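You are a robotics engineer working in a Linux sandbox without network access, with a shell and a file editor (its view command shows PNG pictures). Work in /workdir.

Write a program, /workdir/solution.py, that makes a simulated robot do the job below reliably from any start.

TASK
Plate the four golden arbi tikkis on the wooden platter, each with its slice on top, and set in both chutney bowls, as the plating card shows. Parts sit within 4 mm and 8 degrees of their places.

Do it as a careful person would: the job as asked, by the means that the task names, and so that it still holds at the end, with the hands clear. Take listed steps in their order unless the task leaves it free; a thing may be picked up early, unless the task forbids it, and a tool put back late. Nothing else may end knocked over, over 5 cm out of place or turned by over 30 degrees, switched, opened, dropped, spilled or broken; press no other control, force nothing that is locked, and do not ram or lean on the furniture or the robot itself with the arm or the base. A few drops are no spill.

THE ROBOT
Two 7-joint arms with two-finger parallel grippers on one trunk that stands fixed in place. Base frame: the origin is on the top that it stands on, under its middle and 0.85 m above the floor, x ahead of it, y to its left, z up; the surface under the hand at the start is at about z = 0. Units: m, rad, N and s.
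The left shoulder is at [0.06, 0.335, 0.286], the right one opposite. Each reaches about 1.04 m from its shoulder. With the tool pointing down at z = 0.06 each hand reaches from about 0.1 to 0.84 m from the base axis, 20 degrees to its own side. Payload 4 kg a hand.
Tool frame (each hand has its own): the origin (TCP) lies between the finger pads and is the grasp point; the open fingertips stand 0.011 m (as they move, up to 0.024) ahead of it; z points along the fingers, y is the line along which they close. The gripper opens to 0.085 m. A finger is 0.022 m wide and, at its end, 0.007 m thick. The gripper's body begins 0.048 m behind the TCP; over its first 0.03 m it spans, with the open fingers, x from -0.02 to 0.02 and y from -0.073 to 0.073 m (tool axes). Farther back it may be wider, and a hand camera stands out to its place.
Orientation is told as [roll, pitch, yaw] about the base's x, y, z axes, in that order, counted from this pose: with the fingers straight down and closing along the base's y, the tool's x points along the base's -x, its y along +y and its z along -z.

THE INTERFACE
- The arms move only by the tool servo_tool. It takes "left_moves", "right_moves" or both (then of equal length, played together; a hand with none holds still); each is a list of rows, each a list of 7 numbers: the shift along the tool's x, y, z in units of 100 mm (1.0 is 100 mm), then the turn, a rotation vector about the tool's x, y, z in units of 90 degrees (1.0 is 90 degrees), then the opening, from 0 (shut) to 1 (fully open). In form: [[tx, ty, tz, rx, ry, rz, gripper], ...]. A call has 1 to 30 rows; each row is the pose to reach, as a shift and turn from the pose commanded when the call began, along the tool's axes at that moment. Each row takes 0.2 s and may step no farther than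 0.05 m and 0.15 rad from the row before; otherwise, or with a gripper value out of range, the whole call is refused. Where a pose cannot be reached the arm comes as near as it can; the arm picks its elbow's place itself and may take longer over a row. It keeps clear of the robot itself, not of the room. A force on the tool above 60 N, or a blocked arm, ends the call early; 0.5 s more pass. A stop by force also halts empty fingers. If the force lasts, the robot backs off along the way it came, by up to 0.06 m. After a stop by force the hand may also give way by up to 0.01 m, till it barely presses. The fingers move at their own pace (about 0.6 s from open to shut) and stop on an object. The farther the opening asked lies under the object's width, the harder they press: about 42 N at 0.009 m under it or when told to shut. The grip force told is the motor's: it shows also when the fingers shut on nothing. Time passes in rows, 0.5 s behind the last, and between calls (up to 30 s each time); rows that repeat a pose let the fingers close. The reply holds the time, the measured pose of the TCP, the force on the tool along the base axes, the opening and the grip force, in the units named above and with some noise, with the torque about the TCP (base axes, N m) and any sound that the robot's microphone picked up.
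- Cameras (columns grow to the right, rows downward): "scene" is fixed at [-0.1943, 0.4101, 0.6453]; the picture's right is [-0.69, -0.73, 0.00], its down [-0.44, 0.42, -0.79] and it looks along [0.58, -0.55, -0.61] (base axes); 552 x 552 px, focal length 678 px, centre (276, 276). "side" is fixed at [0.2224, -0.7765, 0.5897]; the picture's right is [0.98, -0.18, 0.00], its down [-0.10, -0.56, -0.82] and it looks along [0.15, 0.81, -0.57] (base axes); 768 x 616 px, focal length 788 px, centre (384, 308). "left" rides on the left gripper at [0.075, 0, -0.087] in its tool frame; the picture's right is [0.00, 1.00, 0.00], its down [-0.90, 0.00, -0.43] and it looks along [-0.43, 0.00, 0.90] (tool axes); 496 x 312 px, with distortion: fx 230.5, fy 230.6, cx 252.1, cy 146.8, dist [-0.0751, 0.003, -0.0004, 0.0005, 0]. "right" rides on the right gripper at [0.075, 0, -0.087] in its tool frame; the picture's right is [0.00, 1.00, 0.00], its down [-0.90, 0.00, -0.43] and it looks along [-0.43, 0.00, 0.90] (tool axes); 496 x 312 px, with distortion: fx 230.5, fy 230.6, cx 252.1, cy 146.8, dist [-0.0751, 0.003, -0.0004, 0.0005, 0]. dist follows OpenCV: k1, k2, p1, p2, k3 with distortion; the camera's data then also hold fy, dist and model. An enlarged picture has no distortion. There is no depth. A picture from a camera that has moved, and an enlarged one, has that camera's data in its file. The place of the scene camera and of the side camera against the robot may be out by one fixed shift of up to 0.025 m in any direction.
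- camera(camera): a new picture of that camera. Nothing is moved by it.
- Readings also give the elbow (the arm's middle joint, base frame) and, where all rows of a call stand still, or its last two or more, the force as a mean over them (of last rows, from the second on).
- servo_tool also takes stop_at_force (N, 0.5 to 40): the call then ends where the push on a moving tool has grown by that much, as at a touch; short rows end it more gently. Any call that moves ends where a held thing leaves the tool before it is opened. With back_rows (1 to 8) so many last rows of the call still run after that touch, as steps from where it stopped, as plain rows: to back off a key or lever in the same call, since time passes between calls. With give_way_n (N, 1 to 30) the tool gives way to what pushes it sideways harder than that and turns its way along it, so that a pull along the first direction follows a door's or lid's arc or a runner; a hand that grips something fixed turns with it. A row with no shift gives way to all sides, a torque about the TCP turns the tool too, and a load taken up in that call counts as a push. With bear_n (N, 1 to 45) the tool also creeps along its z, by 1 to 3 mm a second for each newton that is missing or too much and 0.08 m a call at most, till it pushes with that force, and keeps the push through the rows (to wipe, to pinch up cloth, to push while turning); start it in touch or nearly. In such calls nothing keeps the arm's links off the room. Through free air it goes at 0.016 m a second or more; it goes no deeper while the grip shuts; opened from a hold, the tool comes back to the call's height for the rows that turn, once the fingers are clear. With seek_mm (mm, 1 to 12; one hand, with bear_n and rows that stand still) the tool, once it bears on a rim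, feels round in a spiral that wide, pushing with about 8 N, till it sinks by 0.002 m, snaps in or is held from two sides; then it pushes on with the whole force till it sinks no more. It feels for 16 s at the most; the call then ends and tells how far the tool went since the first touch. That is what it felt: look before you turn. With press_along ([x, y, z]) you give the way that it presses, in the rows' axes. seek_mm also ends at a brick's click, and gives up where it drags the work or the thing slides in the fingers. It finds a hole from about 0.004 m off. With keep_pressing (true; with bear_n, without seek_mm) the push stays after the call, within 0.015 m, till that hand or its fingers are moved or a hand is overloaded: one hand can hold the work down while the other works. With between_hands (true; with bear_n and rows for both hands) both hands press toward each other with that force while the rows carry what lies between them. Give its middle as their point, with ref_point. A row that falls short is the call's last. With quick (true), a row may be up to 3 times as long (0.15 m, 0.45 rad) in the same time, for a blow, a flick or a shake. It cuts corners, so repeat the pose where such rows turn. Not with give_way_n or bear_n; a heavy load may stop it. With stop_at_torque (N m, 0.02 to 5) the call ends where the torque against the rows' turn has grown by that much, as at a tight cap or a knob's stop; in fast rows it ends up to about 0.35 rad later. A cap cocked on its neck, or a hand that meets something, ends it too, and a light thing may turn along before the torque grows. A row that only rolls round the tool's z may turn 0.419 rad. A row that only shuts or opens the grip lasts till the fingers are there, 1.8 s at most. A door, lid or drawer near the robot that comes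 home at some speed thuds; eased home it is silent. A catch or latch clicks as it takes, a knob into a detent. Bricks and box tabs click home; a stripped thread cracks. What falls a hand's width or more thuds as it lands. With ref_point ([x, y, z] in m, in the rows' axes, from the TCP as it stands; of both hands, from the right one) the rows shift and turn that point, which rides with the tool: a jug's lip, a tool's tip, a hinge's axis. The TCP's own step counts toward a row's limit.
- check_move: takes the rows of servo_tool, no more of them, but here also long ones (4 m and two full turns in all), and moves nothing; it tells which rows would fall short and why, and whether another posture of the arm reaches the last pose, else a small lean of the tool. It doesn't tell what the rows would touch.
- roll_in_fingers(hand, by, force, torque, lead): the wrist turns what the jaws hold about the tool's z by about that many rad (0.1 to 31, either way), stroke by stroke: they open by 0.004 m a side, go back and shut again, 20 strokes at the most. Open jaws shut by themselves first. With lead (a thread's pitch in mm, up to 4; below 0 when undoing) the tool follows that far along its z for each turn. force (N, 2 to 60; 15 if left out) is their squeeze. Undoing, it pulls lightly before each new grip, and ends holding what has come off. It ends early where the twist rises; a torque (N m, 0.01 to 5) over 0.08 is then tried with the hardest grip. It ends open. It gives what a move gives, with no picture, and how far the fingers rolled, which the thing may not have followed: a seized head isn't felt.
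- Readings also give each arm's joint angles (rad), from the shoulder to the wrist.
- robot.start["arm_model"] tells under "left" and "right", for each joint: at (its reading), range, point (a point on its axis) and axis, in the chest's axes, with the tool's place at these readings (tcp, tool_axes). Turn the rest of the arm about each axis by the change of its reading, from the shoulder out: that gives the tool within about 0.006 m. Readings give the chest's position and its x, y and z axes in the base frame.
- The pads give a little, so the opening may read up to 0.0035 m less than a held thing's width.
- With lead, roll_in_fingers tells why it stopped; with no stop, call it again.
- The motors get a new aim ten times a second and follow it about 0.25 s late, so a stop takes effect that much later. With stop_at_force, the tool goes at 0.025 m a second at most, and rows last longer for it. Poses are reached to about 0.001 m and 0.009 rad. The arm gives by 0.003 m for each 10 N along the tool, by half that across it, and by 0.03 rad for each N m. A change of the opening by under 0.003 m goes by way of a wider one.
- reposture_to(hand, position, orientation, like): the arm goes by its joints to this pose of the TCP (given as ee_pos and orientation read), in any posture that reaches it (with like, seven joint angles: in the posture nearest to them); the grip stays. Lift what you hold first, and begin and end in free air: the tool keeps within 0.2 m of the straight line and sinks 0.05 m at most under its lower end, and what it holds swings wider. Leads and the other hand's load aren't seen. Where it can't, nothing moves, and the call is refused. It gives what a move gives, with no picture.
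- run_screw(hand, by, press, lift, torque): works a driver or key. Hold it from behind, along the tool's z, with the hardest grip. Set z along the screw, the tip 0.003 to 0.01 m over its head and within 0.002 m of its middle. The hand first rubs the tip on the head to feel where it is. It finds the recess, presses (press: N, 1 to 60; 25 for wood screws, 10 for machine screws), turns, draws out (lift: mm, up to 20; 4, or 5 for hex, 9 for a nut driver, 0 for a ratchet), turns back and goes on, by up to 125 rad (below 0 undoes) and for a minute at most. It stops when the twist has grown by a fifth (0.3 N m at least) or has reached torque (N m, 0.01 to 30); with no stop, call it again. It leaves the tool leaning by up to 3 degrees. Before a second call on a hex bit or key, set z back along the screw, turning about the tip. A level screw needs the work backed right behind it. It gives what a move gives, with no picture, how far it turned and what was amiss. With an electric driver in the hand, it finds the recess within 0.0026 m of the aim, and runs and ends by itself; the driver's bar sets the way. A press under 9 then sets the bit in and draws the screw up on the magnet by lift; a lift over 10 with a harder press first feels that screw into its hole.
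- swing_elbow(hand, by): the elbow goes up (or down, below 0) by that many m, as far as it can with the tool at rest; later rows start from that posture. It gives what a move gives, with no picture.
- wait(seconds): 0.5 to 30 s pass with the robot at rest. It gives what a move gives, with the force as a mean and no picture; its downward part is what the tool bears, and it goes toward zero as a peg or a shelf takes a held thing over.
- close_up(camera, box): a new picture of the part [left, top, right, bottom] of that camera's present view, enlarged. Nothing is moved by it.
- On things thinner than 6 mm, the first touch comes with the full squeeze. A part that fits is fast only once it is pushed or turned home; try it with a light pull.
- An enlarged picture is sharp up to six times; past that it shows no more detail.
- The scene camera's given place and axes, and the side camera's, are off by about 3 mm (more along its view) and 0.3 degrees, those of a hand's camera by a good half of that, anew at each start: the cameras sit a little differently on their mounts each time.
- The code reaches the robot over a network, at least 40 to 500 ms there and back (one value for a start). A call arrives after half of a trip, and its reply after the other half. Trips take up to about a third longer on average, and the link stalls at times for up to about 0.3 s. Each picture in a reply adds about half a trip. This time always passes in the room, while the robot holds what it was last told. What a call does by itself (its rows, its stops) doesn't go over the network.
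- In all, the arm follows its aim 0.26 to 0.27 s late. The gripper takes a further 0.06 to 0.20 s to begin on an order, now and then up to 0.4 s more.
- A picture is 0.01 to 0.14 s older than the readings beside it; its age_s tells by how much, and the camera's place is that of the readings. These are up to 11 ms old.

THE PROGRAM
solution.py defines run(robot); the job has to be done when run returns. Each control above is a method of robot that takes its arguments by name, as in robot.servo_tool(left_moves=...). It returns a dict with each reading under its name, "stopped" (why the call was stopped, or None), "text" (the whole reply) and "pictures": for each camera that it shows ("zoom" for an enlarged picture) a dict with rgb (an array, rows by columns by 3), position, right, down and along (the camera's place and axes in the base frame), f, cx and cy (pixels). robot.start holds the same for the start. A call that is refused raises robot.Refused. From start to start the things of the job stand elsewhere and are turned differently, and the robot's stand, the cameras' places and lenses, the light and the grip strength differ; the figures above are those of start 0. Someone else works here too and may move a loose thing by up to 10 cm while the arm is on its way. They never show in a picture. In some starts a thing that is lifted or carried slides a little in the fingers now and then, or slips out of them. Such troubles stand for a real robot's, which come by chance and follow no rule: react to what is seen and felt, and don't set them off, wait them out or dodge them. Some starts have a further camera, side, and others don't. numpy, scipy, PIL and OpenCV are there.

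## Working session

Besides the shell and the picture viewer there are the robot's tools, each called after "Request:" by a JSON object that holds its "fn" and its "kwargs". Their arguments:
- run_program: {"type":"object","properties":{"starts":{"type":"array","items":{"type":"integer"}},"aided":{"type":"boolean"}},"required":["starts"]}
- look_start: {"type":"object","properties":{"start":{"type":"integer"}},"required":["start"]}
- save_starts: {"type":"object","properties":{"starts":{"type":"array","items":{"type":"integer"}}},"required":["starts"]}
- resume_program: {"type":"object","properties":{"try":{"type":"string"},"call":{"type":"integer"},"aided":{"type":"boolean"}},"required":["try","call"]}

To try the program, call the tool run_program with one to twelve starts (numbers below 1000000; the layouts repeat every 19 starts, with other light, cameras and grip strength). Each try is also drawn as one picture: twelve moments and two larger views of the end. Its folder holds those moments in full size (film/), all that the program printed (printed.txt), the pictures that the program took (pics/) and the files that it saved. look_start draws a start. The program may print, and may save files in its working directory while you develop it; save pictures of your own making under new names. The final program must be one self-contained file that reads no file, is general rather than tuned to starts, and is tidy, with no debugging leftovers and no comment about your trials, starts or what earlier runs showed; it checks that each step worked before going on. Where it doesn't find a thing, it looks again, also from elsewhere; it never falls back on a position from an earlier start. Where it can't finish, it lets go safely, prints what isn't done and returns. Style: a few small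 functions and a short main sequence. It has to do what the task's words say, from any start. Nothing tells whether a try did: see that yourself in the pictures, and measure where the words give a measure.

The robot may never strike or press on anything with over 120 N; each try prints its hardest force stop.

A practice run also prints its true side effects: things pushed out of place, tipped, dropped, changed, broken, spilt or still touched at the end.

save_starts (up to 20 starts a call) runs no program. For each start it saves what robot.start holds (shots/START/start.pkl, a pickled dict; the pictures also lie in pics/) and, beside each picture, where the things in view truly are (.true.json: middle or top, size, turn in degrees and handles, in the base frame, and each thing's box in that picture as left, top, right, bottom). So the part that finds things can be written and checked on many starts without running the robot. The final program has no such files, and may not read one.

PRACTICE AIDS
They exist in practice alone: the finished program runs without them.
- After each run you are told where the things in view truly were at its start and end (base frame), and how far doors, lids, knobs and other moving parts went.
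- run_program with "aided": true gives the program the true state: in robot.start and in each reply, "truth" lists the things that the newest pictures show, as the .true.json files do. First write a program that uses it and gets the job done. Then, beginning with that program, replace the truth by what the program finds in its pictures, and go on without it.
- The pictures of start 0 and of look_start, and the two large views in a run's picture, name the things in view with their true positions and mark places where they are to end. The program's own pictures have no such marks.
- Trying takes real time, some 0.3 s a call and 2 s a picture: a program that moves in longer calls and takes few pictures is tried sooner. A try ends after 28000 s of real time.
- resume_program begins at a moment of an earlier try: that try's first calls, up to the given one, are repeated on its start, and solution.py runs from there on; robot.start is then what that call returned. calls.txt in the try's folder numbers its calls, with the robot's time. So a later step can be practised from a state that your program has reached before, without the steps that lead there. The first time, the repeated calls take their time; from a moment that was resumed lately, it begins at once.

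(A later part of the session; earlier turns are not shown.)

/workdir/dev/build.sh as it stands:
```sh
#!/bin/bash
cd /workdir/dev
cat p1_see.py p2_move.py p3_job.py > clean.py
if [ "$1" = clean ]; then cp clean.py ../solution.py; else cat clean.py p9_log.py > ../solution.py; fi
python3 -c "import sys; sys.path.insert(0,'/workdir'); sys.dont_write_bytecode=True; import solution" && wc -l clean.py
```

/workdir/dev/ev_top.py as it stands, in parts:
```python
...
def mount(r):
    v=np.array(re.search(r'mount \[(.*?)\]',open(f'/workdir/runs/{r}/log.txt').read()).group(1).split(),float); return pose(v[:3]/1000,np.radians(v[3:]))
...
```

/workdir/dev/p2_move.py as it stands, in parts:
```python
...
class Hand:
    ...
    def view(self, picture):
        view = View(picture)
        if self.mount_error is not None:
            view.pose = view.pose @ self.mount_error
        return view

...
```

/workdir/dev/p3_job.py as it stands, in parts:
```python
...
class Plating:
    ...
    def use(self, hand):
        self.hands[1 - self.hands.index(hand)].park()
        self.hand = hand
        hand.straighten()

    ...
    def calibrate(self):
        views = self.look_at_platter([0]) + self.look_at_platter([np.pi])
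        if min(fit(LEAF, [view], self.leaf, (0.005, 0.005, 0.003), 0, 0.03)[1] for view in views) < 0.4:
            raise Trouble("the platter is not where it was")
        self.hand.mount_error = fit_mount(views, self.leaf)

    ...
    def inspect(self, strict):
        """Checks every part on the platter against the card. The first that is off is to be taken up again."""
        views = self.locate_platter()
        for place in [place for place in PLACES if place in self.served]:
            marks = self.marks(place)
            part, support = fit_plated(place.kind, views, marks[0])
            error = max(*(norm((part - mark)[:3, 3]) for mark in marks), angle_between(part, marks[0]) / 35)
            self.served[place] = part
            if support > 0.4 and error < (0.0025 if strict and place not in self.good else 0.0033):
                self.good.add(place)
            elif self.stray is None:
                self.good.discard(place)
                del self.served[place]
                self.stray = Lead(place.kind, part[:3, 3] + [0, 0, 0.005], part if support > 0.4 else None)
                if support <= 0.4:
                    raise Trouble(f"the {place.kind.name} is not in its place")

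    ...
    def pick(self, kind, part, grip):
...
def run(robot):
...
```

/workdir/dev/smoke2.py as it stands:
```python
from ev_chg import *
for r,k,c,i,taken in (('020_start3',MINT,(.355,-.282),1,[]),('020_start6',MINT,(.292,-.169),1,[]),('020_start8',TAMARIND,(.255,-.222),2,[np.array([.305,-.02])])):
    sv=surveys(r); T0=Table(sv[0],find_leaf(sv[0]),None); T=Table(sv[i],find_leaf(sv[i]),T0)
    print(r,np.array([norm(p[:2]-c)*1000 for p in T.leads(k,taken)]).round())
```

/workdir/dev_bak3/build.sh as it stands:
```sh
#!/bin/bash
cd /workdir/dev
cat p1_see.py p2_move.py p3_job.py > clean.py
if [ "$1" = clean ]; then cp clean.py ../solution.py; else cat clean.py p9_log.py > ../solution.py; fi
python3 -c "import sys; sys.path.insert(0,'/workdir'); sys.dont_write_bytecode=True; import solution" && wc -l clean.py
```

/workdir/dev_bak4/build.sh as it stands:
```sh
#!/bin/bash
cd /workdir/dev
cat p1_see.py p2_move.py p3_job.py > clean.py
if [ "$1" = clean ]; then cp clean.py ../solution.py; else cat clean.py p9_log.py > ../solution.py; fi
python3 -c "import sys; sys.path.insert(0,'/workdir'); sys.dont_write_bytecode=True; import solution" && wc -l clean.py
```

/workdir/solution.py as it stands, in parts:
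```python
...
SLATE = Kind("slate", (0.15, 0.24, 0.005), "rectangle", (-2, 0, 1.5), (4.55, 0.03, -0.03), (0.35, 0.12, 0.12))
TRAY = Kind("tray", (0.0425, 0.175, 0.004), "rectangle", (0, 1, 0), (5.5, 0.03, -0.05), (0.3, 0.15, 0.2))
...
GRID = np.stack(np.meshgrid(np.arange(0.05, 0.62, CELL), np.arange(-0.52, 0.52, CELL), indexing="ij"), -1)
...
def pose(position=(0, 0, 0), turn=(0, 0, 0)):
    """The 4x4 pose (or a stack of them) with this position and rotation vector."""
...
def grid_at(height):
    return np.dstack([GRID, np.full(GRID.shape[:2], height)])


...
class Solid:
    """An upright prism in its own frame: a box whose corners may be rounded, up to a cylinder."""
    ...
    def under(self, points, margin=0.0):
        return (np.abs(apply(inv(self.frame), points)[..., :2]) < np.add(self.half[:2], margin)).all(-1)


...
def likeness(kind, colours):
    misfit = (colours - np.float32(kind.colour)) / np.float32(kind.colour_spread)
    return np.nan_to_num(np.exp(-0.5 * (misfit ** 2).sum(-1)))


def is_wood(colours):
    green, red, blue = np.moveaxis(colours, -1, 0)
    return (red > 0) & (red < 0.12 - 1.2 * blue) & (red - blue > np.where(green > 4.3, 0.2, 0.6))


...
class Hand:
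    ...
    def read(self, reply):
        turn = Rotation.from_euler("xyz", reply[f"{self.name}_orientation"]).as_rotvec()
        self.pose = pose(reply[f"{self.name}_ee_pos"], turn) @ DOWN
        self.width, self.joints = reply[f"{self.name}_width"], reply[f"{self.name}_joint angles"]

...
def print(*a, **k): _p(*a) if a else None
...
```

Request:
{"fn": "run_program", "kwargs": {"starts": [1,6,7,13,14,15,17,18], "aided": true}}

```text
start 1: the program ran to its end; ended at 253 s after 165 calls; force stops 0; side effects: none; picture: runs/023_start1/film.png
truly, at the start (base frame, m): wooden platter middle [0.27, -0.065, 0.019], turned -90.0 degrees; golden tikki middle [0.42, 0.017, 0.022], turned -6.0 degrees; golden tikki middle [0.42, -0.049, 0.022], turned 7.0 degrees; golden tikki middle [0.42, -0.181, 0.022], turned 3.0 degrees; golden tikki middle [0.42, -0.247, 0.022], turned -8.0 degrees; cucumber slice middle [0.456, 0.237, 0.006], turned -67.0 degrees; onion slice middle [0.34, 0.096, 0.016], turned -75.0 degrees; cucumber slice middle [0.238, 0.153, 0.016], turned 180.0 degrees; onion slice middle [0.415, 0.12, 0.016], turned -90.0 degrees; mint chutney bowl middle [0.32, -0.255, 0.025], turned -90.0 degrees; tamarind chutney bowl middle [0.205, -0.3, 0.025], turned 151.0 degrees; plating card middle [0.583, -0.065, 0.133], turned -90.0 degrees; burnt tikki middle [0.42, -0.115, 0.022], turned -2.0 degrees; draining tray middle [0.42, -0.115, 0.014], turned -90.0 degrees; slate board middle [0.33, -0.065, 0.005], turned -90.0 degrees; coriander powder cup middle [0.357, 0.246, 0.018], turned -90.0 degrees
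truly, at the end (base frame, m): wooden platter middle [0.27, -0.065, 0.019], turned -90.0 degrees; golden tikki middle [0.42, 0.017, 0.022], turned -6.0 degrees; golden tikki middle [0.42, -0.049, 0.022], turned 7.0 degrees; golden tikki middle [0.42, -0.181, 0.022], turned 3.0 degrees; golden tikki middle [0.42, -0.247, 0.022], turned -8.0 degrees; cucumber slice middle [0.456, 0.237, 0.006], turned -67.0 degrees; onion slice middle [0.34, 0.096, 0.016], turned -75.0 degrees; cucumber slice middle [0.238, 0.153, 0.016], turned 180.0 degrees; onion slice middle [0.415, 0.12, 0.016], turned -90.0 degrees; mint chutney bowl middle [0.305, -0.021, 0.035], turned -130.0 degrees; tamarind chutney bowl middle [0.304, -0.11, 0.035], turned -102.0 degrees; slate board middle [0.33, -0.065, 0.005], turned -90.0 degrees; burnt tikki middle [0.42, -0.115, 0.022], turned -2.0 degrees; draining tray middle [0.42, -0.115, 0.014], turned -90.0 degrees; small black clay pot middle [0.51, -0.423, 0.042], turned -122.0 degrees; wooden tikki presser middle [0.28, -0.585, 0.058], turned -90.0 degrees
dropped mint bowl [ 0.3 -0.1] tilt 1.26
[82s #51] Setback: the mint bowl left the fingers.
[174s #113] STOPPED stopped in row 9 (left hand): the held thing left the tool; the commanded pose is now the measured one
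[174s #113] SHORT serve left [ 253.9 -221.4  104.1  908.5 -381.9  367.8] [ 289.7 -152.9  106.2  781.3 -722.8  719.5] [ 0.6  0.9 -0
dropped tamarind bowl [ 0.3 -0.2] tilt 1.01
[181s #119] Setback: the tamarind bowl left the fingers.
bowls done
[253s #165] real 298 cpu 41
TRUE min 1.0 tam 0.7 tik 183.9/y-6 tik 184.3/y7 tik 189.4/y7 tik 185.9/y3 cuc 133.8 cuc 249.8 oni 170.5 oni 272.1

start 6: the program ran to its end; ended at 243 s after 167 calls; force stops 0; side effects: none; picture: runs/023_start6/film.png
truly, at the start (base frame, m): wooden platter middle [0.27, -0.015, 0.019], turned -90.0 degrees; golden tikki middle [0.42, 0.067, 0.022], turned -6.0 degrees; golden tikki middle [0.32, -0.201, 0.018], turned 69.0 degrees; golden tikki middle [0.42, -0.131, 0.022], turned 3.0 degrees; golden tikki middle [0.42, -0.197, 0.022], turned -8.0 degrees; cucumber slice middle [0.217, 0.152, 0.016], turned 91.0 degrees; onion slice middle [0.35, 0.17, 0.016], turned -90.0 degrees; cucumber slice middle [0.256, 0.207, 0.016], turned 2.0 degrees; onion slice middle [0.43, 0.16, 0.016], turned 102.0 degrees; mint chutney bowl middle [0.231, -0.282, 0.015], turned -67.0 degrees; tamarind chutney bowl middle [0.23, -0.205, 0.025], turned -90.0 degrees; plating card middle [0.583, -0.015, 0.133], turned -90.0 degrees; small black clay pot middle [0.51, -0.373, 0.042], turned -122.0 degrees; coriander powder cup middle [0.357, 0.296, 0.018], turned -90.0 degrees; curled dried red chilli middle [0.443, -0.314, 0.007], turned -90.0 degrees; smallest raw taro slice middle [0.536, -0.299, 0.004], turned -90.0 degrees
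truly, at the end (base frame, m): wooden platter middle [0.27, -0.015, 0.019], turned -90.0 degrees; golden tikki middle [0.42, 0.067, 0.022], turned -6.0 degrees; golden tikki middle [0.32, -0.201, 0.018], turned 69.0 degrees; golden tikki middle [0.42, -0.131, 0.022], turned 3.0 degrees; golden tikki middle [0.42, -0.197, 0.022], turned -8.0 degrees; cucumber slice middle [0.217, 0.152, 0.016], turned 91.0 degrees; onion slice middle [0.35, 0.17, 0.016], turned -90.0 degrees; cucumber slice middle [0.256, 0.207, 0.016], turned 2.0 degrees; onion slice middle [0.43, 0.16, 0.016], turned 102.0 degrees; mint chutney bowl middle [0.306, 0.031, 0.035], turned 1.0 degrees; tamarind chutney bowl middle [0.306, -0.06, 0.035], turned -59.0 degrees; slate board middle [0.33, -0.015, 0.005], turned -90.0 degrees; burnt tikki middle [0.42, -0.065, 0.022], turned -2.0 degrees; draining tray middle [0.42, -0.065, 0.014], turned -90.0 degrees; wooden tikki presser middle [0.28, -0.535, 0.058], turned -90.0 degrees; long dried red chilli middle [0.339, -0.315, 0.005], turned -90.0 degrees
dropped mint bowl [ 0.2 -0.3] tilt 1.11
[80s #51] Setback: the mint bowl left the fingers.
dropped tamarind bowl [ 0.2 -0.2] tilt 1.27
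[176s #121] Setback: the tamarind bowl left the fingers.
bowls done
[243s #167] real 320 cpu 44
TRUE min 1.6 tam 1.3 tik 183.9/y-6 tik 191.2/y-6 tik 178.2/y69 tik 129.5/y69 cuc 87.6 cuc 200.3 oni 195.3 oni 297.9

start 7: the program ran to its end; ended at 232 s after 161 calls; force stops 0; side effects: none; picture: runs/023_start7/film.png
truly, at the start (base frame, m): wooden platter middle [0.212, -0.08, 0.019], turned -84.0 degrees; golden tikki middle [0.321, 0.106, 0.018], turned 5.0 degrees; golden tikki middle [0.346, 0.042, 0.018], turned 174.0 degrees; golden tikki middle [0.333, -0.053, 0.018], turned 104.0 degrees; golden tikki middle [0.42, -0.247, 0.022], turned -8.0 degrees; cucumber slice middle [0.238, 0.141, 0.016], turned 140.0 degrees; onion slice middle [0.457, 0.112, 0.016], turned -89.0 degrees; cucumber slice middle [0.347, -0.134, 0.016], turned 170.0 degrees; onion slice middle [0.478, 0.231, 0.006], turned -109.0 degrees; mint chutney bowl middle [0.32, -0.255, 0.025], turned -90.0 degrees; tamarind chutney bowl middle [0.197, -0.262, 0.025], turned -114.0 degrees; coriander powder cup middle [0.357, 0.246, 0.018], turned -90.0 degrees; burnt tikki middle [0.42, -0.115, 0.022], turned -2.0 degrees; plating card middle [0.583, -0.065, 0.133], turned -90.0 degrees; draining tray middle [0.42, -0.115, 0.014], turned -90.0 degrees; red chilli powder cup middle [0.29, 0.233, 0.018], turned -90.0 degrees
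truly, at the end (base frame, m): wooden platter middle [0.212, -0.08, 0.019], turned -84.0 degrees; golden tikki middle [0.321, 0.106, 0.018], turned 5.0 degrees; golden tikki middle [0.346, 0.042, 0.018], turned 174.0 degrees; golden tikki middle [0.333, -0.053, 0.018], turned 104.0 degrees; golden tikki middle [0.42, -0.247, 0.022], turned -8.0 degrees; cucumber slice middle [0.238, 0.141, 0.016], turned 140.0 degrees; onion slice middle [0.457, 0.112, 0.016], turned -89.0 degrees; cucumber slice middle [0.347, -0.134, 0.016], turned 170.0 degrees; onion slice middle [0.478, 0.231, 0.006], turned -109.0 degrees; mint chutney bowl middle [0.243, -0.032, 0.035], turned -95.0 degrees; tamarind chutney bowl middle [0.251, -0.122, 0.035], turned -122.0 degrees; slate board middle [0.33, -0.065, 0.005], turned -90.0 degrees; burnt tikki middle [0.42, -0.115, 0.022], turned -2.0 degrees; draining tray middle [0.42, -0.115, 0.014], turned -90.0 degrees; small black clay pot middle [0.51, -0.423, 0.042], turned -122.0 degrees; wooden tikki presser middle [0.28, -0.585, 0.058], turned -90.0 degrees
[68s #41] STOPPED stopped in row 9 (left hand): the held thing left the tool; the commanded pose is now the measured one
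[68s #41] SHORT serve left [ 313.8 -215.4  100.  1615.3 -505.5  131.5] [  300.4  -164.6   101.9  1311.  -1174.3   317.3] [ 0.5  0.
dropped mint bowl [ 0.3 -0.2] tilt 1.22
[74s #47] Setback: the mint bowl left the fingers.
dropped tamarind bowl [ 0.2 -0.2] tilt 1.04
[169s #115] Setback: the tamarind bowl left the fingers.
bowls done
[232s #161] real 286 cpu 44
TRUE min 1.3 tam 0.9 tik 174.1/y-82 tik 158.2/y-82 tik 163.4/y-82 tik 188.0/y-82 cuc 156.3 cuc 169.7 oni 328.3 oni 392.1

start 13: the program ran to its end; ended at 324 s after 194 calls; force stops 0; side effects: none; picture: runs/023_start13/film.png
truly, at the start (base frame, m): wooden platter middle [0.22, 0.035, 0.019], turned -90.0 degrees; golden tikki middle [0.37, 0.117, 0.022], turned -6.0 degrees; golden tikki middle [0.37, 0.051, 0.022], turned 7.0 degrees; golden tikki middle [0.367, -0.07, 0.022], turned -11.0 degrees; golden tikki middle [0.385, -0.142, 0.022], turned -41.0 degrees; cucumber slice middle [0.155, 0.232, 0.016], turned 158.0 degrees; onion slice middle [0.208, 0.194, 0.016], turned 158.0 degrees; cucumber slice middle [0.232, 0.259, 0.016], turned 104.0 degrees; onion slice middle [0.401, 0.26, 0.016], turned -126.0 degrees; mint chutney bowl middle [0.206, -0.239, 0.015], turned 157.0 degrees; tamarind chutney bowl middle [0.272, -0.157, 0.025], turned -158.0 degrees; plating card middle [0.533, 0.035, 0.133], turned -90.0 degrees; burnt tikki middle [0.37, -0.015, 0.022], turned -2.0 degrees; draining tray middle [0.37, -0.015, 0.014], turned -90.0 degrees; coriander powder cup middle [0.307, 0.346, 0.018], turned -90.0 degrees; slate board middle [0.28, 0.035, 0.005], turned -90.0 degrees
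truly, at the end (base frame, m): wooden platter middle [0.22, 0.035, 0.019], turned -90.0 degrees; golden tikki middle [0.37, 0.117, 0.022], turned -6.0 degrees; golden tikki middle [0.37, 0.051, 0.022], turned 7.0 degrees; golden tikki middle [0.367, -0.07, 0.022], turned -11.0 degrees; golden tikki middle [0.385, -0.142, 0.022], turned -41.0 degrees; cucumber slice middle [0.155, 0.232, 0.016], turned 158.0 degrees; onion slice middle [0.208, 0.194, 0.016], turned 158.0 degrees; cucumber slice middle [0.232, 0.259, 0.016], turned 104.0 degrees; onion slice middle [0.401, 0.26, 0.016], turned -126.0 degrees; mint chutney bowl middle [0.255, 0.08, 0.035], turned 141.0 degrees; tamarind chutney bowl middle [0.255, -0.01, 0.035], turned -143.0 degrees; slate board middle [0.28, 0.035, 0.005], turned -90.0 degrees; burnt tikki middle [0.37, -0.015, 0.022], turned -2.0 degrees; draining tray middle [0.37, -0.015, 0.014], turned -90.0 degrees; steel spice spoon middle [0.43, -0.48, 0.006], turned -90.0 degrees; boiled oval cream arbi middle [0.304, -0.624, 0.04]
dropped mint bowl [0.2 0. ] tilt 1.19
[96s #51] Setback: the mint bowl left the fingers.
[186s #109] Setback: the fingers did not get hold of the tamarind bowl.
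dropped tamarind bowl [ 0.3 -0. ] tilt 1.01
[251s #148] Setback: the tamarind bowl left the fingers.
bowls done
[323s #194] real 382 cpu 60
TRUE min 0.3 tam 0.3 tik 183.9/y-6 tik 184.3/y7 tik 189.4/y7 tik 181.6/y-11 cuc 117.9 cuc 231.1 oni 135.4 oni 250.7

start 14: the program ran to its end; ended at 221 s after 167 calls; force stops 0; side effects: none; picture: runs/023_start14/film.png
truly, at the start (base frame, m): wooden platter middle [0.27, 0.035, 0.019], turned -90.0 degrees; golden tikki middle [0.42, 0.117, 0.022], turned -6.0 degrees; golden tikki middle [0.42, 0.051, 0.022], turned 7.0 degrees; golden tikki middle [0.42, -0.081, 0.022], turned 3.0 degrees; golden tikki middle [0.42, -0.147, 0.022], turned -8.0 degrees; cucumber slice middle [0.245, 0.236, 0.016], turned 126.0 degrees; onion slice middle [0.333, 0.251, 0.016], turned -64.0 degrees; cucumber slice middle [0.301, 0.198, 0.016], turned 134.0 degrees; onion slice middle [0.415, 0.22, 0.016], turned -90.0 degrees; mint chutney bowl middle [0.32, -0.155, 0.025], turned -90.0 degrees; tamarind chutney bowl middle [0.237, -0.214, 0.023], turned 37.0 degrees; burnt tikki middle [0.42, -0.015, 0.022], turned -2.0 degrees; plating card middle [0.583, 0.035, 0.133], turned -90.0 degrees; draining tray middle [0.42, -0.015, 0.014], turned -90.0 degrees; curled dried red chilli middle [0.443, -0.264, 0.007], turned -90.0 degrees; small black clay pot middle [0.51, -0.323, 0.042], turned -122.0 degrees
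truly, at the end (base frame, m): wooden platter middle [0.27, 0.035, 0.019], turned -90.0 degrees; golden tikki middle [0.42, 0.117, 0.022], turned -6.0 degrees; golden tikki middle [0.42, 0.051, 0.022], turned 7.0 degrees; golden tikki middle [0.42, -0.081, 0.022], turned 3.0 degrees; golden tikki middle [0.42, -0.147, 0.022], turned -8.0 degrees; cucumber slice middle [0.245, 0.236, 0.016], turned 126.0 degrees; onion slice middle [0.333, 0.251, 0.016], turned -64.0 degrees; cucumber slice middle [0.301, 0.198, 0.016], turned 134.0 degrees; onion slice middle [0.415, 0.22, 0.016], turned -90.0 degrees; mint chutney bowl middle [0.304, 0.079, 0.035], turned 15.0 degrees; tamarind chutney bowl middle [0.304, -0.01, 0.035], turned 53.0 degrees; slate board middle [0.33, 0.035, 0.005], turned -90.0 degrees; burnt tikki middle [0.42, -0.015, 0.022], turned -2.0 degrees; draining tray middle [0.42, -0.015, 0.014], turned -90.0 degrees; boiled oval cream arbi middle [0.354, -0.624, 0.04]; wooden tikki presser middle [0.28, -0.485, 0.058], turned -90.0 degrees
dropped mint bowl [ 0.3 -0. ] tilt 1.34
[77s #53] Setback: the mint bowl left the fingers.
dropped tamarind bowl [ 0.3 -0. ] tilt 1.2
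[162s #121] Setback: the tamarind bowl left the fingers.
bowls done
[221s #167] real 275 cpu 44
TRUE min 1.2 tam 0.7 tik 183.9/y-6 tik 184.3/y7 tik 189.4/y7 tik 185.9/y3 cuc 104.0 cuc 205.7 oni 212.6 oni 321.1

start 15: the program ran to its end; ended at 490 s after 295 calls; force stops 0; side effects: none; picture: runs/023_start15/film.png
truly, at the start (base frame, m): wooden platter middle [0.214, 0.023, 0.019], turned 46.0 degrees; golden tikki middle [0.42, 0.117, 0.022], turned -6.0 degrees; golden tikki middle [0.42, 0.051, 0.022], turned 7.0 degrees; golden tikki middle [0.41, -0.081, 0.022], turned -64.0 degrees; golden tikki middle [0.405, -0.239, 0.008], turned 80.0 degrees; cucumber slice middle [0.234, 0.232, 0.016], turned -54.0 degrees; onion slice middle [0.456, 0.287, 0.011], turned -104.0 degrees; cucumber slice middle [0.296, 0.201, 0.016], turned -35.0 degrees; onion slice middle [0.415, 0.22, 0.016], turned -90.0 degrees; mint chutney bowl middle [0.32, -0.155, 0.025], turned -90.0 degrees; tamarind chutney bowl middle [0.232, -0.224, 0.02], turned 62.0 degrees; plating card middle [0.583, 0.035, 0.133], turned -90.0 degrees; coriander powder cup middle [0.357, 0.346, 0.018], turned -90.0 degrees; red chilli powder cup middle [0.29, 0.333, 0.018], turned -90.0 degrees; small black clay pot middle [0.51, -0.323, 0.042], turned -122.0 degrees; curled dried red chilli middle [0.451, -0.275, 0.007], turned -60.0 degrees
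truly, at the end (base frame, m): wooden platter middle [0.214, 0.023, 0.019], turned 46.0 degrees; golden tikki middle [0.42, 0.117, 0.022], turned -6.0 degrees; golden tikki middle [0.42, 0.051, 0.022], turned 7.0 degrees; golden tikki middle [0.41, -0.081, 0.022], turned -64.0 degrees; golden tikki middle [0.405, -0.239, 0.008], turned 80.0 degrees; cucumber slice middle [0.234, 0.232, 0.016], turned -54.0 degrees; onion slice middle [0.456, 0.287, 0.011], turned -104.0 degrees; cucumber slice middle [0.296, 0.201, 0.016], turned -35.0 degrees; onion slice middle [0.415, 0.22, 0.016], turned -90.0 degrees; mint chutney bowl middle [0.158, 0.015, 0.035], turned -119.0 degrees; tamarind chutney bowl middle [0.219, 0.081, 0.035], turned -12.0 degrees; slate board middle [0.33, 0.035, 0.005], turned -90.0 degrees; burnt tikki middle [0.42, -0.015, 0.022], turned -2.0 degrees; draining tray middle [0.42, -0.015, 0.014], turned -90.0 degrees; boiled oval cream arbi middle [0.354, -0.624, 0.04]; wooden tikki presser middle [0.28, -0.485, 0.058], turned -90.0 degrees
dropped mint bowl [ 0.2 -0.1] tilt 1.24
[85s #51] Setback: the mint bowl left the fingers.
[174s #96] SHORT pick left [ 256.2 -134.5  106.2 2474.3  517.4  572. ] [ 260.6 -148.9   94.4 2434.5  581.6  619.2] [ 1.   1.3  0. 
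[174s #97] Setback: the fingers did not get hold of the mint bowl.
[219s #121] SHORT pick left [ 259.2 -138.3  107.4 -157.9  510.9  566.3] [ 260.3 -148.5   94.7 -399.9  577.9  610.3] [ 1.   1.3 -0.
[219s #122] Setback: the fingers did not get hold of the mint bowl.
dropped tamarind bowl [ 0.2 -0.1] tilt 1.01
[376s #216] Setback: the tamarind bowl left the fingers.
[426s #247] STOPPED stopped in row 7 (left hand): the held thing left the tool; the commanded pose is now the measured one
[426s #247] SHORT plate left [ 216.1   -6.1   99.7 2269.    -2.3   -1.9] [ 220.4   78.9  100.  2381.5    2.1   -0.7] [ 1.3  0.5  0
[426s #248] Setback: the tamarind bowl left the fingers.
bowls done
[490s #295] real 564 cpu 137
TRUE min 0.3 tam 2.0 tik 234.6/y-20 tik 202.1/y-20 tik 164.9/y51 tik 122.0/y51 cuc 292.4 cuc 186.8 oni 313.7 oni 197.4

start 17: the program ran to its end; ended at 332 s after 199 calls; force stops 0; side effects: none; picture: runs/023_start17/film.png
truly, at the start (base frame, m): wooden platter middle [0.231, 0.04, 0.019], turned -92.0 degrees; golden tikki middle [0.343, -0.018, 0.018], turned -79.0 degrees; golden tikki middle [0.42, 0.051, 0.022], turned 7.0 degrees; golden tikki middle [0.42, -0.081, 0.022], turned 3.0 degrees; golden tikki middle [0.401, -0.143, 0.022], turned -114.0 degrees; cucumber slice middle [0.22, 0.22, 0.016], turned -90.0 degrees; onion slice middle [0.35, 0.22, 0.016], turned -90.0 degrees; cucumber slice middle [0.265, 0.205, 0.016], turned 164.0 degrees; onion slice middle [0.394, 0.232, 0.016], turned 174.0 degrees; mint chutney bowl middle [0.245, -0.232, 0.015], turned 73.0 degrees; tamarind chutney bowl middle [0.23, -0.155, 0.025], turned -90.0 degrees; burnt tikki middle [0.42, -0.015, 0.022], turned -2.0 degrees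; plating card middle [0.583, 0.035, 0.133], turned -90.0 degrees; curled dried red chilli middle [0.443, -0.264, 0.007], turned -90.0 degrees; draining tray middle [0.42, -0.015, 0.014], turned -90.0 degrees; small black clay pot middle [0.51, -0.323, 0.042], turned -122.0 degrees
truly, at the end (base frame, m): wooden platter middle [0.231, 0.04, 0.019], turned -92.0 degrees; golden tikki middle [0.343, -0.018, 0.018], turned -79.0 degrees; golden tikki middle [0.42, 0.051, 0.022], turned 7.0 degrees; golden tikki middle [0.42, -0.081, 0.022], turned 3.0 degrees; golden tikki middle [0.401, -0.143, 0.022], turned -114.0 degrees; cucumber slice middle [0.22, 0.22, 0.016], turned -90.0 degrees; onion slice middle [0.35, 0.22, 0.016], turned -90.0 degrees; cucumber slice middle [0.265, 0.205, 0.016], turned 164.0 degrees; onion slice middle [0.394, 0.232, 0.016], turned 174.0 degrees; mint chutney bowl middle [0.267, 0.085, 0.035], turned 42.0 degrees; tamarind chutney bowl middle [0.265, -0.007, 0.035], turned -139.0 degrees; slate board middle [0.33, 0.035, 0.005], turned -90.0 degrees; burnt tikki middle [0.42, -0.015, 0.022], turned -2.0 degrees; draining tray middle [0.42, -0.015, 0.014], turned -90.0 degrees; boiled oval cream arbi middle [0.354, -0.624, 0.04]; wooden tikki presser middle [0.28, -0.485, 0.058], turned -90.0 degrees
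dropped mint bowl [ 0.2 -0.2] tilt 1.21
[92s #56] Setback: the mint bowl left the fingers.
dropped tamarind bowl [ 0.2 -0.1] tilt 1.15
[252s #150] Setback: the tamarind bowl left the fingers.
bowls done
[331s #199] real 382 cpu 78
TRUE min 1.3 tam 1.2 tik 205.7/y-77 tik 170.3/y-77 tik 150.4/y-77 tik 152.3/y-77 cuc 98.3 cuc 207.8 oni 215.2 oni 311.0

start 18: the program ran to its end; ended at 417 s after 216 calls; force stops 0; side effects: none; picture: runs/023_start18/film.png
truly, at the start (base frame, m): wooden platter middle [0.27, 0.085, 0.019], turned -90.0 degrees; golden tikki middle [0.42, 0.167, 0.022], turned -6.0 degrees; golden tikki middle [0.462, 0.344, 0.013], turned -127.0 degrees; golden tikki middle [0.4, -0.03, 0.022], turned 101.0 degrees; golden tikki middle [0.423, -0.161, 0.015], turned 175.0 degrees; cucumber slice middle [0.197, 0.256, 0.016], turned -36.0 degrees; onion slice middle [0.341, 0.28, 0.016], turned 17.0 degrees; cucumber slice middle [0.285, 0.27, 0.016], turned -90.0 degrees; onion slice middle [0.389, 0.262, 0.016], turned 24.0 degrees; mint chutney bowl middle [0.32, -0.105, 0.025], turned -90.0 degrees; tamarind chutney bowl middle [0.243, -0.151, 0.025], turned 17.0 degrees; burnt tikki middle [0.42, 0.035, 0.022], turned -2.0 degrees; draining tray middle [0.42, 0.035, 0.014], turned -90.0 degrees; plating card middle [0.583, 0.085, 0.133], turned -90.0 degrees; coriander powder cup middle [0.357, 0.396, 0.018], turned -90.0 degrees; dry mango powder cup middle [0.356, 0.47, 0.018], turned -90.0 degrees
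truly, at the end (base frame, m): wooden platter middle [0.27, 0.085, 0.019], turned -90.0 degrees; golden tikki middle [0.42, 0.167, 0.022], turned -6.0 degrees; golden tikki middle [0.462, 0.344, 0.013], turned -127.0 degrees; golden tikki middle [0.4, -0.03, 0.022], turned 101.0 degrees; golden tikki middle [0.423, -0.161, 0.015], turned 175.0 degrees; cucumber slice middle [0.197, 0.256, 0.016], turned -36.0 degrees; onion slice middle [0.341, 0.28, 0.016], turned 17.0 degrees; cucumber slice middle [0.285, 0.27, 0.016], turned -90.0 degrees; onion slice middle [0.389, 0.262, 0.016], turned 24.0 degrees; mint chutney bowl middle [0.306, 0.13, 0.035], turned -63.0 degrees; tamarind chutney bowl middle [0.306, 0.039, 0.035], turned 71.0 degrees; slate board middle [0.33, 0.085, 0.005], turned -90.0 degrees; boiled oval cream arbi middle [0.354, -0.574, 0.04]; boiled round knobbed arbi middle [0.326, -0.616, 0.054]; burnt tikki middle [0.42, 0.035, 0.022], turned -2.0 degrees; boiled long tapered arbi middle [0.347, -0.599, 0.035]
dropped mint bowl [ 0.3 -0. ] tilt 1.27
[110s #51] Setback: the mint bowl left the fingers.
[184s #89] toppled [312. -64.  30.] [311.2 -70.4  31.9  81.3   0.    0. ] | true mint chut err [ 0.2  0.6 -1.1] yaw -103.0 tilt 81
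[237s #113] inspect 0 good;  STRAY
[331s #164] STOPPED stopped in row 12 (left hand): the held thing left the tool; the commanded pose is now the measured one
[331s #164] SHORT serve left [ 263.1 -129.5  103.4  355.6 -228.4  850.1] [ 267.3 -125.6  104.7  269.8 -281.  1029.9] [ 0.4  1.2 -0
dropped tamarind bowl [ 0.2 -0.1] tilt 1.07
[340s #170] Setback: the tamarind bowl left the fingers.
bowls done
[416s #216] real 418 cpu 72
TRUE min 1.3 tam 1.6 tik 183.9/y-6 tik 191.2/y-6 tik 184.9/y-79 tik 166.0/y-79 cuc 97.5 cuc 207.1 oni 198.5 oni 303.9
```

```bash
cd /workdir/dev && python3 - <<'EOF'
def sub(f, a, b):
    s=open(f).read(); assert s.count(a)==1,(f,a,s.count(a)); open(f,'w').write(s.replace(a,b))
f='p3_job.py'
sub(f,'''                self.good.add(place)
            elif self.stray is None:
                self.good.discard(place)
                del''','''                self.good.add(place)
                continue
            self.good.discard(place)
            if self.stray is None:
                del''')
EOF
./build.sh clean; python3 -m pyflakes ../solution.py 2>&1 | head; sed -n '/^class Table/,$p' ../solution.py
```

```text
903 clean.py
python3.13: No module named pyflakes
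class Table:
    """What a survey shows: the furniture as solids, a map of loose clutter, and where parts seem to lie."""

    def __init__(self, views, leaf, earlier):
        self.views, self.tried = views, []
        self.first_views = earlier.first_views if earlier else views
        self.changes = changes(views, self.first_views)
        self.slate = Solid(find_rectangle(SLATE, views, 0.005), SLATE.half)
        self.tray = Solid(find_rectangle(TRAY, views, 0.014), TRAY.half)
        self.platter = Solid(leaf @ pose([0.033, 0, -0.009]), (0.07, 0.125, 0.009))
        long, wide = TRAY.half[1], TRAY.half[0]
        self.rims = [Solid(self.tray.frame @ pose(side * np.array(at)), half) for side in (1, -1) for at, half in
                     (((wide - 0.003, 0, 0), (0.003, long, 0.004)), ((0, long - 0.003, 0), (wide, 0.003, 0.004)))]
        self.card = Solid(self.slate.frame @ pose([0.1565, 0, -0.005], [0, 0.467, 0]) @ pose([0.045, 0, 0.15]), (0.05, 0.212, 0.15))
        cells = grid_at(0.012)
        colours = np.array([view.colours(cells) for view in views])
        self.bare_slate = self.slate.under(cells) & (likeness(SLATE, colours).max(0) > 0.1)
        bare = np.select([self.platter.under(cells, 0.006), self.tray.under(cells, 0.004), self.slate.under(cells)],
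                         [True, likeness(TRAY, colours).max(0) > 0.4, self.bare_slate], is_wood(colours).any(0))
        self.clutter = cv2.morphologyEx(np.uint8(~bare & ~np.isnan(colours[..., 0]).all(0)), cv2.MORPH_OPEN, np.ones((4, 4)))

    def floors(self):
        return [self.slate, self.platter, *self.rims]

    def solids(self):
        top, columns = Solid(pose([0, 0, -0.5]), (2, 2, 0.5)), [pose([0.06, y, 0]) for y in (0.335, -0.335)]
        return [top, self.card, Solid(self.tray.frame @ pose([0, 0, -0.004]), TRAY.half), *self.floors(),
                *(Solid(column, (0.06, 0.06, 0.35), 0.06) for column in columns)]

    def clear(self, kind, part):
        """Takes a part off the clutter map."""
        self.clutter[Solid(part, np.add(kind.half, [0, 0, 0.05]), kind.half[1]).distance(grid_at(part[2, 3])) < 0.008] = 0

    def crowding(self, tools, points, others):
        """A cost for tool poses that grows as these points of the hand come near to anything."""
        cloud = apply(tools, points)
        nearest = [solid.distance(cloud).min(-1) for solid in self.solids() + others]
        cells = np.clip(np.rint((cloud[..., :2] - GRID[0, 0]) / CELL).astype(int), 0, np.array(GRID.shape[:2]) - 1)
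        room = cv2.distanceTransform(1 - self.clutter, cv2.DIST_L2, 5)[cells[..., 0], cells[..., 1]] * CELL
        clutter = (np.exp(-room / 0.003) * (cloud[..., 2] < 0.04)).sum(-1) / 20
        return np.exp(-np.maximum(nearest, -0.01) / 0.0015).sum(0) + clutter

    def free_spot(self):
        return best_cell(cv2.distanceTransform(np.uint8(self.bare_slate), cv2.DIST_L2, 5))

    def has_changed(self, point):
        return self.changes[norm(GRID - point[:2], axis=-1) < 0.015].max() > 0.35

    def leads(self, kind, taken):
        """Points at which such a part may lie, newly fallen ones first, leaving out those tried and the `taken` ones."""
        cells = grid_at(PART_HEIGHT)
        scores = np.max([spots(kind, view.colours(cells)) for view in self.views], 0)
        likely = 0.15 * (self.slate.under(cells) & ~self.platter.under(cells)) + 0.45 * (self.changes > 0.55)
        scores += likely * (scores > 0.32)
        if kind in BOWLS:
            scores = np.maximum(scores, self.changes * np.where(self.slate.under(cells, 0.04), 0.5, 0.35))
        scores *= self.slate.under(cells, 0.22) & (self.card.distance(cells) > 0)
        for point in taken + [point for other, point in self.tried if other is kind]:
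            scores[norm(GRID - point[:2], axis=-1) < kind.half[1] + 0.01] = 0
        for _ in range(6):
            if scores.max() < 0.08:
                return
            point = np.r_[best_cell(scores), PART_HEIGHT]
            scores[norm(GRID - point[:2], axis=-1) < kind.half[1] + 0.012] = 0
            self.tried.append((kind, point))
            yield point


# ---------------------------------------------------------------- the job

@dataclass
class Lead:
    """A point at which the top of a part may be, and the part's pose if that is known already."""
    kind: Kind
    point: np.ndarray
    part: np.ndarray = None


class Plating:
    """The job's state: the hand at work, the platter's leaf, and what stands on the platter."""

    def __init__(self, robot):
        self.hands = [Hand(robot, name) for name in ("left", "right")]
        self.hand, self.leaf, self.table = self.hands[0], None, None
        self.other_spans = cycle((0.1, 0.05))
        self.served = {}  # place -> the pose of the part put there
        self.good = set()  # the places whose parts were seen to sit right
        self.stray = None  # the lead to a part that is to be taken up again
        self.carried = None  # (kind, grip, former pose) of the part in the fingers

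    def use(self, hand):
        self.hands[1 - self.hands.index(hand)].park()
        self.hand = hand
        hand.straighten()

    def open_places(self):
        """The places of the card's first step that is not done yet."""
        missing = [place for place in PLACES if place not in self.served]
        return [place for place in missing if place.kind is missing[0].kind]

    def marks(self, place):
        """The poses that a part must be near to: its place and, for a slice, the top of the tikki as it lies."""
        marks = [self.leaf @ pose(place.at)]
        below = Place(TIKKI, (*place.at[:2], TIKKI.half[2]))
        if below != place and below in self.served:
            marks.append(pose([*(self.served[below] - marks[0])[:2, 3], 0]) @ marks[0])
        return marks

    def target(self, place):
        return np.mean(self.marks(place), 0)

    def plated(self):
        return [Solid(part, place.kind.half, place.kind.half[1]) for place, part in self.served.items()]

    def survey(self, span=0.15):
        """Takes in the whole table from four places, this far to the left and the right."""
        views = []
        for x, way, pitch in ((0.3, 1, 0.44), (0.4, 1, 0), (0.4, -1, 0), (0.3, -1, 0.44)):
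            self.hand.straighten()
            self.hand.travel(tool_pose([x, self.hand.side * way * span, 0.26, 0, 0, pitch]))
            views.append(self.hand.wide_view())
        self.leaf = find_leaf(views)
        self.table = Table(views, self.leaf, self.table)
        if self.hand.mount_error is None:
            self.calibrate()
            for view in views:
                view.pose = view.pose @ self.hand.mount_error
            self.leaf = find_leaf(views)
            self.table = Table(views, self.leaf, self.table)

    def look(self, points, facing=None, height=0.16):
        """Two close views of these points from the left and the right, with the tool turned about as `facing`."""
        pair = np.array([about("x", -0.15 * side) @ pose([0.025, 0.05 * side, height]) @ DOWN for side in (1, -1)])
        turns = np.array([about("z", yaw) @ about("y", pitch) for yaw in np.arange(24) * np.pi / 12 for pitch in (0, 0.3, -0.3)])
        options = (pose(points.mean(0)) @ turns)[:, None] @ pair
        if facing is None:
            costs = 0.2 * angle_between(options[:, 0], self.hand.pose)
        else:
            costs = 1.5 * np.min([angle_between(turns, way) for way in facing], 0)
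            costs += 0.05 * angle_between(options[:, 0], self.hand.pose)
        costs += 1 - turns[:, 2, 2] ** 10 + self.table.crowding(options, hand_points(FULL_OPENING, 0.011), []).sum(1)
        views = []
        for tool in options[self.hand.choose(options, costs)]:
            self.hand.travel(tool)
            views.append(self.hand.close_view(points))
        return views

    def look_at_platter(self, turns=(0, np.pi)):
        corners = apply(self.leaf, list(product((-0.048, 0.105), (-0.135, 0.135), [0.01])))
        return self.look(corners, self.leaf @ about("z", np.array(turns)), 0.18)

    def calibrate(self):
        views = self.look_at_platter([0]) + self.look_at_platter([np.pi])
        if min(fit(LEAF, [view], self.leaf, (0.005, 0.005, 0.003), 0, 0.03)[1] for view in views) < 0.4:
            raise Trouble("the platter is not where it was")
        self.hand.mount_error = fit_mount(views, self.leaf)

    def locate_platter(self):
        """Measures the platter anew and returns the views of it."""
        views = self.look_at_platter()
        leaf, support = fit(LEAF, views, self.leaf, (0.004, 0.004, 0.001), 0, 0.03)
        if support < 0.45:
            raise Trouble("the platter is not where it was")
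        self.leaf = leaf
        return views

    def inspect(self, strict):
        """Checks every part on the platter against the card. The first that is off is to be taken up again."""
        views = self.locate_platter()
        for place in [place for place in PLACES if place in self.served]:
            marks = self.marks(place)
            part, support = fit_plated(place.kind, views, marks[0])
            error = max(*(norm((part - mark)[:3, 3]) for mark in marks), angle_between(part, marks[0]) / 35)
            self.served[place] = part
            if support > 0.4 and error < (0.0025 if strict and place not in self.good else 0.0033):
                self.good.add(place)
                continue
            self.good.discard(place)
            if self.stray is None:
                del self.served[place]
                self.stray = Lead(place.kind, part[:3, 3] + [0, 0, 0.005], part if support > 0.4 else None)
                if support <= 0.4:
                    raise Trouble(f"the {place.kind.name} is not in its place")

    def leads(self, kind):
        """Leads to such a part: a stray one, those of the last survey, and those of a survey from elsewhere."""
        if self.stray and self.stray.kind is kind:
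            lead, self.stray = self.stray, None
            yield lead
        taken = [part[:3, 3] for place, part in self.served.items() if place.kind.half == kind.half]
        for again in (False, True):
            if again:
                self.survey(next(self.other_spans))
            yield from (Lead(kind, point) for point in self.table.leads(kind, taken))

    def handiest(self, *points):
        """The hands, the one better placed for these points first; the one at work is kept where it will do."""
        def awkwardness(hand):
            offset = max(abs(norm((point - hand.shoulder)[:2]) - 0.46) for point in points)
            return max(offset, 0.19) - 0.005 * (hand is self.hand)

        return sorted(self.hands, key=awkwardness)

    def examine(self, lead):
        """Looks closely at a lead. Returns the kind of part that lies there and its pose (None if there is none)."""
        ring = lead.point + 0.05 * circle(8)
        views = self.look(ring)
        part = measure(lead.kind, views, lead.point, self.table.floors())
        if part is None and lead.part is None and lead.kind in BOWLS and self.table.has_changed(lead.point):
            views += self.look(ring, [self.hand.pose @ DOWN @ about("z", np.pi)])
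            return TOPPLED, measure_toppled(views, lead.point + [0, 0, 0.006])
        return lead.kind, lead.part if part is None else part

    def find(self, places):
        """Finds a part for these places and a hand for it. Returns its kind and the plan for moving it."""
        for lead in self.leads(places[0].kind):
            for hand in self.handiest(lead.point, self.target(places[0])[:3, 3]):
                try:
                    self.use(hand)
                    if hand.mount_error is None:
                        self.calibrate()
                        self.locate_platter()
                    kind, part = self.examine(lead)
                    if part is None:
                        break
                    return kind, self.plan(kind, part, [place for place in places if place.kind is kind])
                except OutOfReach:
                    continue
        raise Trouble(f"no {places[0].kind.name} was found within reach")

    def plan(self, kind, part, places):
        """The best grip, the part's pose turned to suit it, its place (None: a spot for regripping) and its end pose."""
        self.table.clear(kind, part)
        targets = np.array([*map(self.target, places), pose([*self.table.free_spot(), 2 * SLATE.half[2] + kind.half[2]])])
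        drawbacks = [abs(place.at[1]) + 5 * min(norm((target - part)[:2, 3]), 0.05) for place, target in zip(places, targets)]
        spins = about("z", np.arange(0, 2 * np.pi, np.pi if kind is TIKKI else np.pi / 12))
        starts, ends = part @ spins, (targets[:, None] @ spins).reshape(-1, 4, 4)
        ways, options, costs = list(side_grips() if kind is TOPPLED else grips(kind)), [], []
        if kind is TOPPLED:  # set down on its foot's edge, from where it rights itself
            ends = pose([0, 0, 0.009]) @ ends @ about("y", 0.55)
        for grip in ways:
            picks, puts, tip = starts @ grip.tool, ends @ grip.tool, tip_length(grip.width)
            options.append(np.stack(np.broadcast_arrays(picks[:, None], puts[None]), 2))
            costs.append(grip.cost + np.repeat(drawbacks + [1.8], len(spins))
                         + self.table.crowding(picks, hand_points(grip.width + 0.012, tip), self.plated())[:, None]
                         + self.table.crowding(puts, hand_points(grip.width + 0.008, tip), self.plated()))
        options, costs = np.array(options), np.array(costs)
        twists = self.hand.posture(options)[3]
        costs += 0.05 * (np.abs(twists[..., 0] - self.hand.posture(self.hand.pose)[3]) + np.abs(twists[..., 1] - twists[..., 0]))
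        way, start, end = np.unravel_index(self.hand.choose(options.reshape(-1, 2, 4, 4), costs.ravel()), costs.shape)
        return ways[way], starts[start], [*places, None][end // len(spins)], ends[end]

    def serve(self, places):
        """Takes a part of these places' kind to one of them, or to a free spot on the slate for a better grip."""
        kind, (grip, part, place, end) = self.find(places)
        self.pick(kind, part, grip)
        if place:
            self.plate(place, inv(self.target(place)) @ end)
        else:
            self.lower(end)
            self.stray = Lead(places[0].kind, end[:3, 3] + [0, 0, 0.005])
        self.carried = None
        self.hand.let_go()

    def pick(self, kind, part, grip):
        hand = self.hand
        hand.opening = grip.width + 0.013
        arrived = hand.travel(part @ grip.tool @ pose([0, 0, -0.07]))
        part, support = fit(kind, [hand.close_view(part[:3, 3] + 0.04 * circle(8))], part, (0.002, 0.002, 0.0002), 0, 0.05)
        if arrived and support < 0.4:
            raise Trouble(f"the {kind.name} is no longer where it was")
        tool = part @ grip.tool
        if arrived:
            hand.creep(tool[:3, 3], -tool[:3, 2], (0.035, 0.022, 0.015, 0.006, 0))
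        squeeze, slack = (BOWL_SQUEEZE, 0.005) if kind in BOWLS else (FOOD_SQUEEZE, 0.003)
        if norm((hand.pose - tool)[:3, 3]) < slack:
            hand.grip(grip.width - squeeze)
        if not hand.holds(grip.width):
            hand.shunned.append(tool)
            raise Trouble(f"the fingers did not get hold of the {kind.name}")
        self.carried = kind, Grip(inv(part) @ hand.pose, grip.width, grip.cost), part

    def lower(self, end):
        """Lowers the carried part to this pose till it touches; True if it then rests at about the right height."""
        hand, (kind, grip, _) = self.hand, self.carried
        if not (hand.travel(raised(end @ grip.tool)) and hand.holds(grip.width)):
            return False
        held = hand.pose @ inv(grip.tool)
        seen, support = fit_held(kind, hand.close_view(held[:3, 3] + 0.036 * circle(8)), held)
        tool = end @ inv(seen if support > 0.3 else held) @ hand.pose
        hand.travel(raised(tool))
        touched = not hand.creep(tool[:3, 3], np.array([0, 0, 1]), (0.02, 0.012, 0.007, 0.0035, -0.005))
        return touched and hand.holds(grip.width) and abs(hand.pose[2, 3] - tool[2, 3]) < 0.005

    def plate(self, place, spin):
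        """Lowers the carried part onto its place, measuring the platter anew where there is doubt."""
        kind, grip, _ = self.carried
        self.hand.travel(raised(self.target(place) @ spin @ grip.tool))
        for doubt in (fit(LEAF, [self.hand.wide_view()], self.leaf, (0.001, 0.001, 0.001))[1] < 0.15, True):
            if not self.hand.holds(grip.width):
                raise Trouble(f"the {kind.name} left the fingers")
            if doubt:
                self.locate_platter()
            if self.lower(self.target(place) @ spin):
                self.served[place] = self.target(place)
                return
        self.hand.shunned.append(self.target(place) @ spin @ grip.tool)
        raise Trouble(f"the {kind.name} does not come to rest in its place")

    def empty_hand(self):
        """Frees the hand after a setback; a part that it still holds goes back to where it was taken from."""
        if self.carried and self.hand.holds(self.carried[1].width):
            self.lower(self.carried[2])
        self.carried = None
        self.hand.let_go()


def run(robot):
    job, fresh, setbacks = Plating(robot), True, 0
    for move in range(40):
        try:
            job.use(job.hand)
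            if fresh:
                job.survey()
                fresh = False
            job.inspect(strict=move < 20)
            if not job.open_places():
                break
            job.serve(job.open_places())
            setbacks = 0
        except (Trouble, robot.Refused) as trouble:
            print(f"Setback: {trouble}.")
            job.empty_hand()
            fresh, setbacks = True, setbacks + 1
            if setbacks > 6:
                break
    job.hand.park()
    missing = [place.kind.name for place in PLACES if place not in job.good]
    print(f"Not done: {', '.join(missing)}." if missing else "All parts are plated.")
```

```bash
cd /workdir/dev && python3 - <<'EOF'
def sub(f, a, b):
    s=open(f).read(); assert s.count(a)==1,(f,a,s.count(a)); open(f,'w').write(s.replace(a,b))
f='p2_move.py'
sub(f,'''        self.card = Solid(self.slate.frame @ pose([0.1565, 0, -0.005], [0, 0.467, 0]) @ pose([0.045, 0, 0.15]), (0.05, 0.212, 0.15))
        cells = grid_at(0.012)
        colours = np.array([view.colours(cells) for view in views])
        self.bare_slate = self.slate.under(cells) & (likeness(SLATE, colours).max(0) > 0.1)
        bare = np.select([self.platter.under(cells, 0.006), self.tray.under(cells, 0.004), self.slate.under(cells)],
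                         [True, likeness(TRAY, colours).max(0) > 0.4, self.bare_slate], is_wood(colours).any(0))
        self.clutter = cv2.morphologyEx(np.uint8(~bare & ~np.isnan(colours[..., 0]).all(0)), cv2.MORPH_OPEN, np.ones((4, 4)))
''','''        card_foot = self.slate.frame @ pose([0.1565, 0, -0.005], [0, 0.467, 0])
        self.card = Solid(card_foot @ pose([0.045, 0, 0.15]), (0.05, 0.212, 0.15))
        self.bare_slate, self.clutter = self.maps()

    def maps(self):
        """The cells of GRID that show bare slate, and those on which something loose lies."""
        cells = grid_at(0.012)
        colours = np.array([view.colours(cells) for view in self.views])
        bare_slate = self.slate.under(cells) & (likeness(SLATE, colours).max(0) > 0.1)
        bare = np.select([self.platter.under(cells, 0.006), self.tray.under(cells, 0.004), self.slate.under(cells)],
                         [True, likeness(TRAY, colours).max(0) > 0.4, bare_slate], is_wood(colours).any(0))
        covered = np.uint8(~bare & ~np.isnan(colours[..., 0]).all(0))
        return bare_slate, cv2.morphologyEx(covered, cv2.MORPH_OPEN, np.ones((4, 4)))
''')
f='p3_job.py'
sub(f,'''    def use(self, hand):
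''','''    def use(self, hand):
        """Puts this hand to work and the other one out of the way."""
''')
sub(f,'''    def calibrate(self):
''','''    def calibrate(self):
        """Learns how the working hand's camera sits on its mount."""
''')
sub(f,'''    def pick(self, kind, part, grip):
''','''    def pick(self, kind, part, grip):
        """Takes hold of a part, after a last look at it from just above."""
''')
sub(f,'''def run(robot):
''','''def run(robot):
    """Checks the platter and serves the card's next part, again and again; after a setback it surveys anew."""
''')
EOF
./build.sh clean && rm -rf /workdir/dev_bak5 && cp -r /workdir/dev /workdir/dev_bak5; export MALLOC_TRIM_THRESHOLD_=1000000000 MALLOC_MMAP_THRESHOLD_=1000000000; python3 smoke2.py; python3 - <<'EOF'
import ast,re
src=open('/workdir/solution.py').read(); t=ast.parse(src)
names=[n.name for n in ast.walk(t) if isinstance(n,(ast.FunctionDef,ast.ClassDef))]+[x.id for n in t.body if isinstance(n,ast.Assign) for tg in n.targets for x in ast.walk(tg) if isinstance(x,ast.Name)]
print('unused:',[n for n in names if len(re.findall(r'\b'+n+r'\b',src))<2])
print('longest:',sorted(((n.end_lineno-n.lineno+1,n.name) for n in ast.walk(t) if isinstance(n,ast.FunctionDef)),reverse=True)[:4])
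EOF
md5sum /workdir/solution.py
```

```text
913 clean.py
020_start3 [ 45.  17.  22.  67. 454. 198.]
020_start6 [126.  15.  23.  65. 260.  88.]
020_start8 [ 71.  62.  16. 213. 232.  69.]
unused: ['run']
longest: [(23, 'run'), (21, 'plan'), (21, 'outline'), (18, 'pick')]
297bed1ed7efaf25dc21c64e5e60660f  /workdir/solution.py
```

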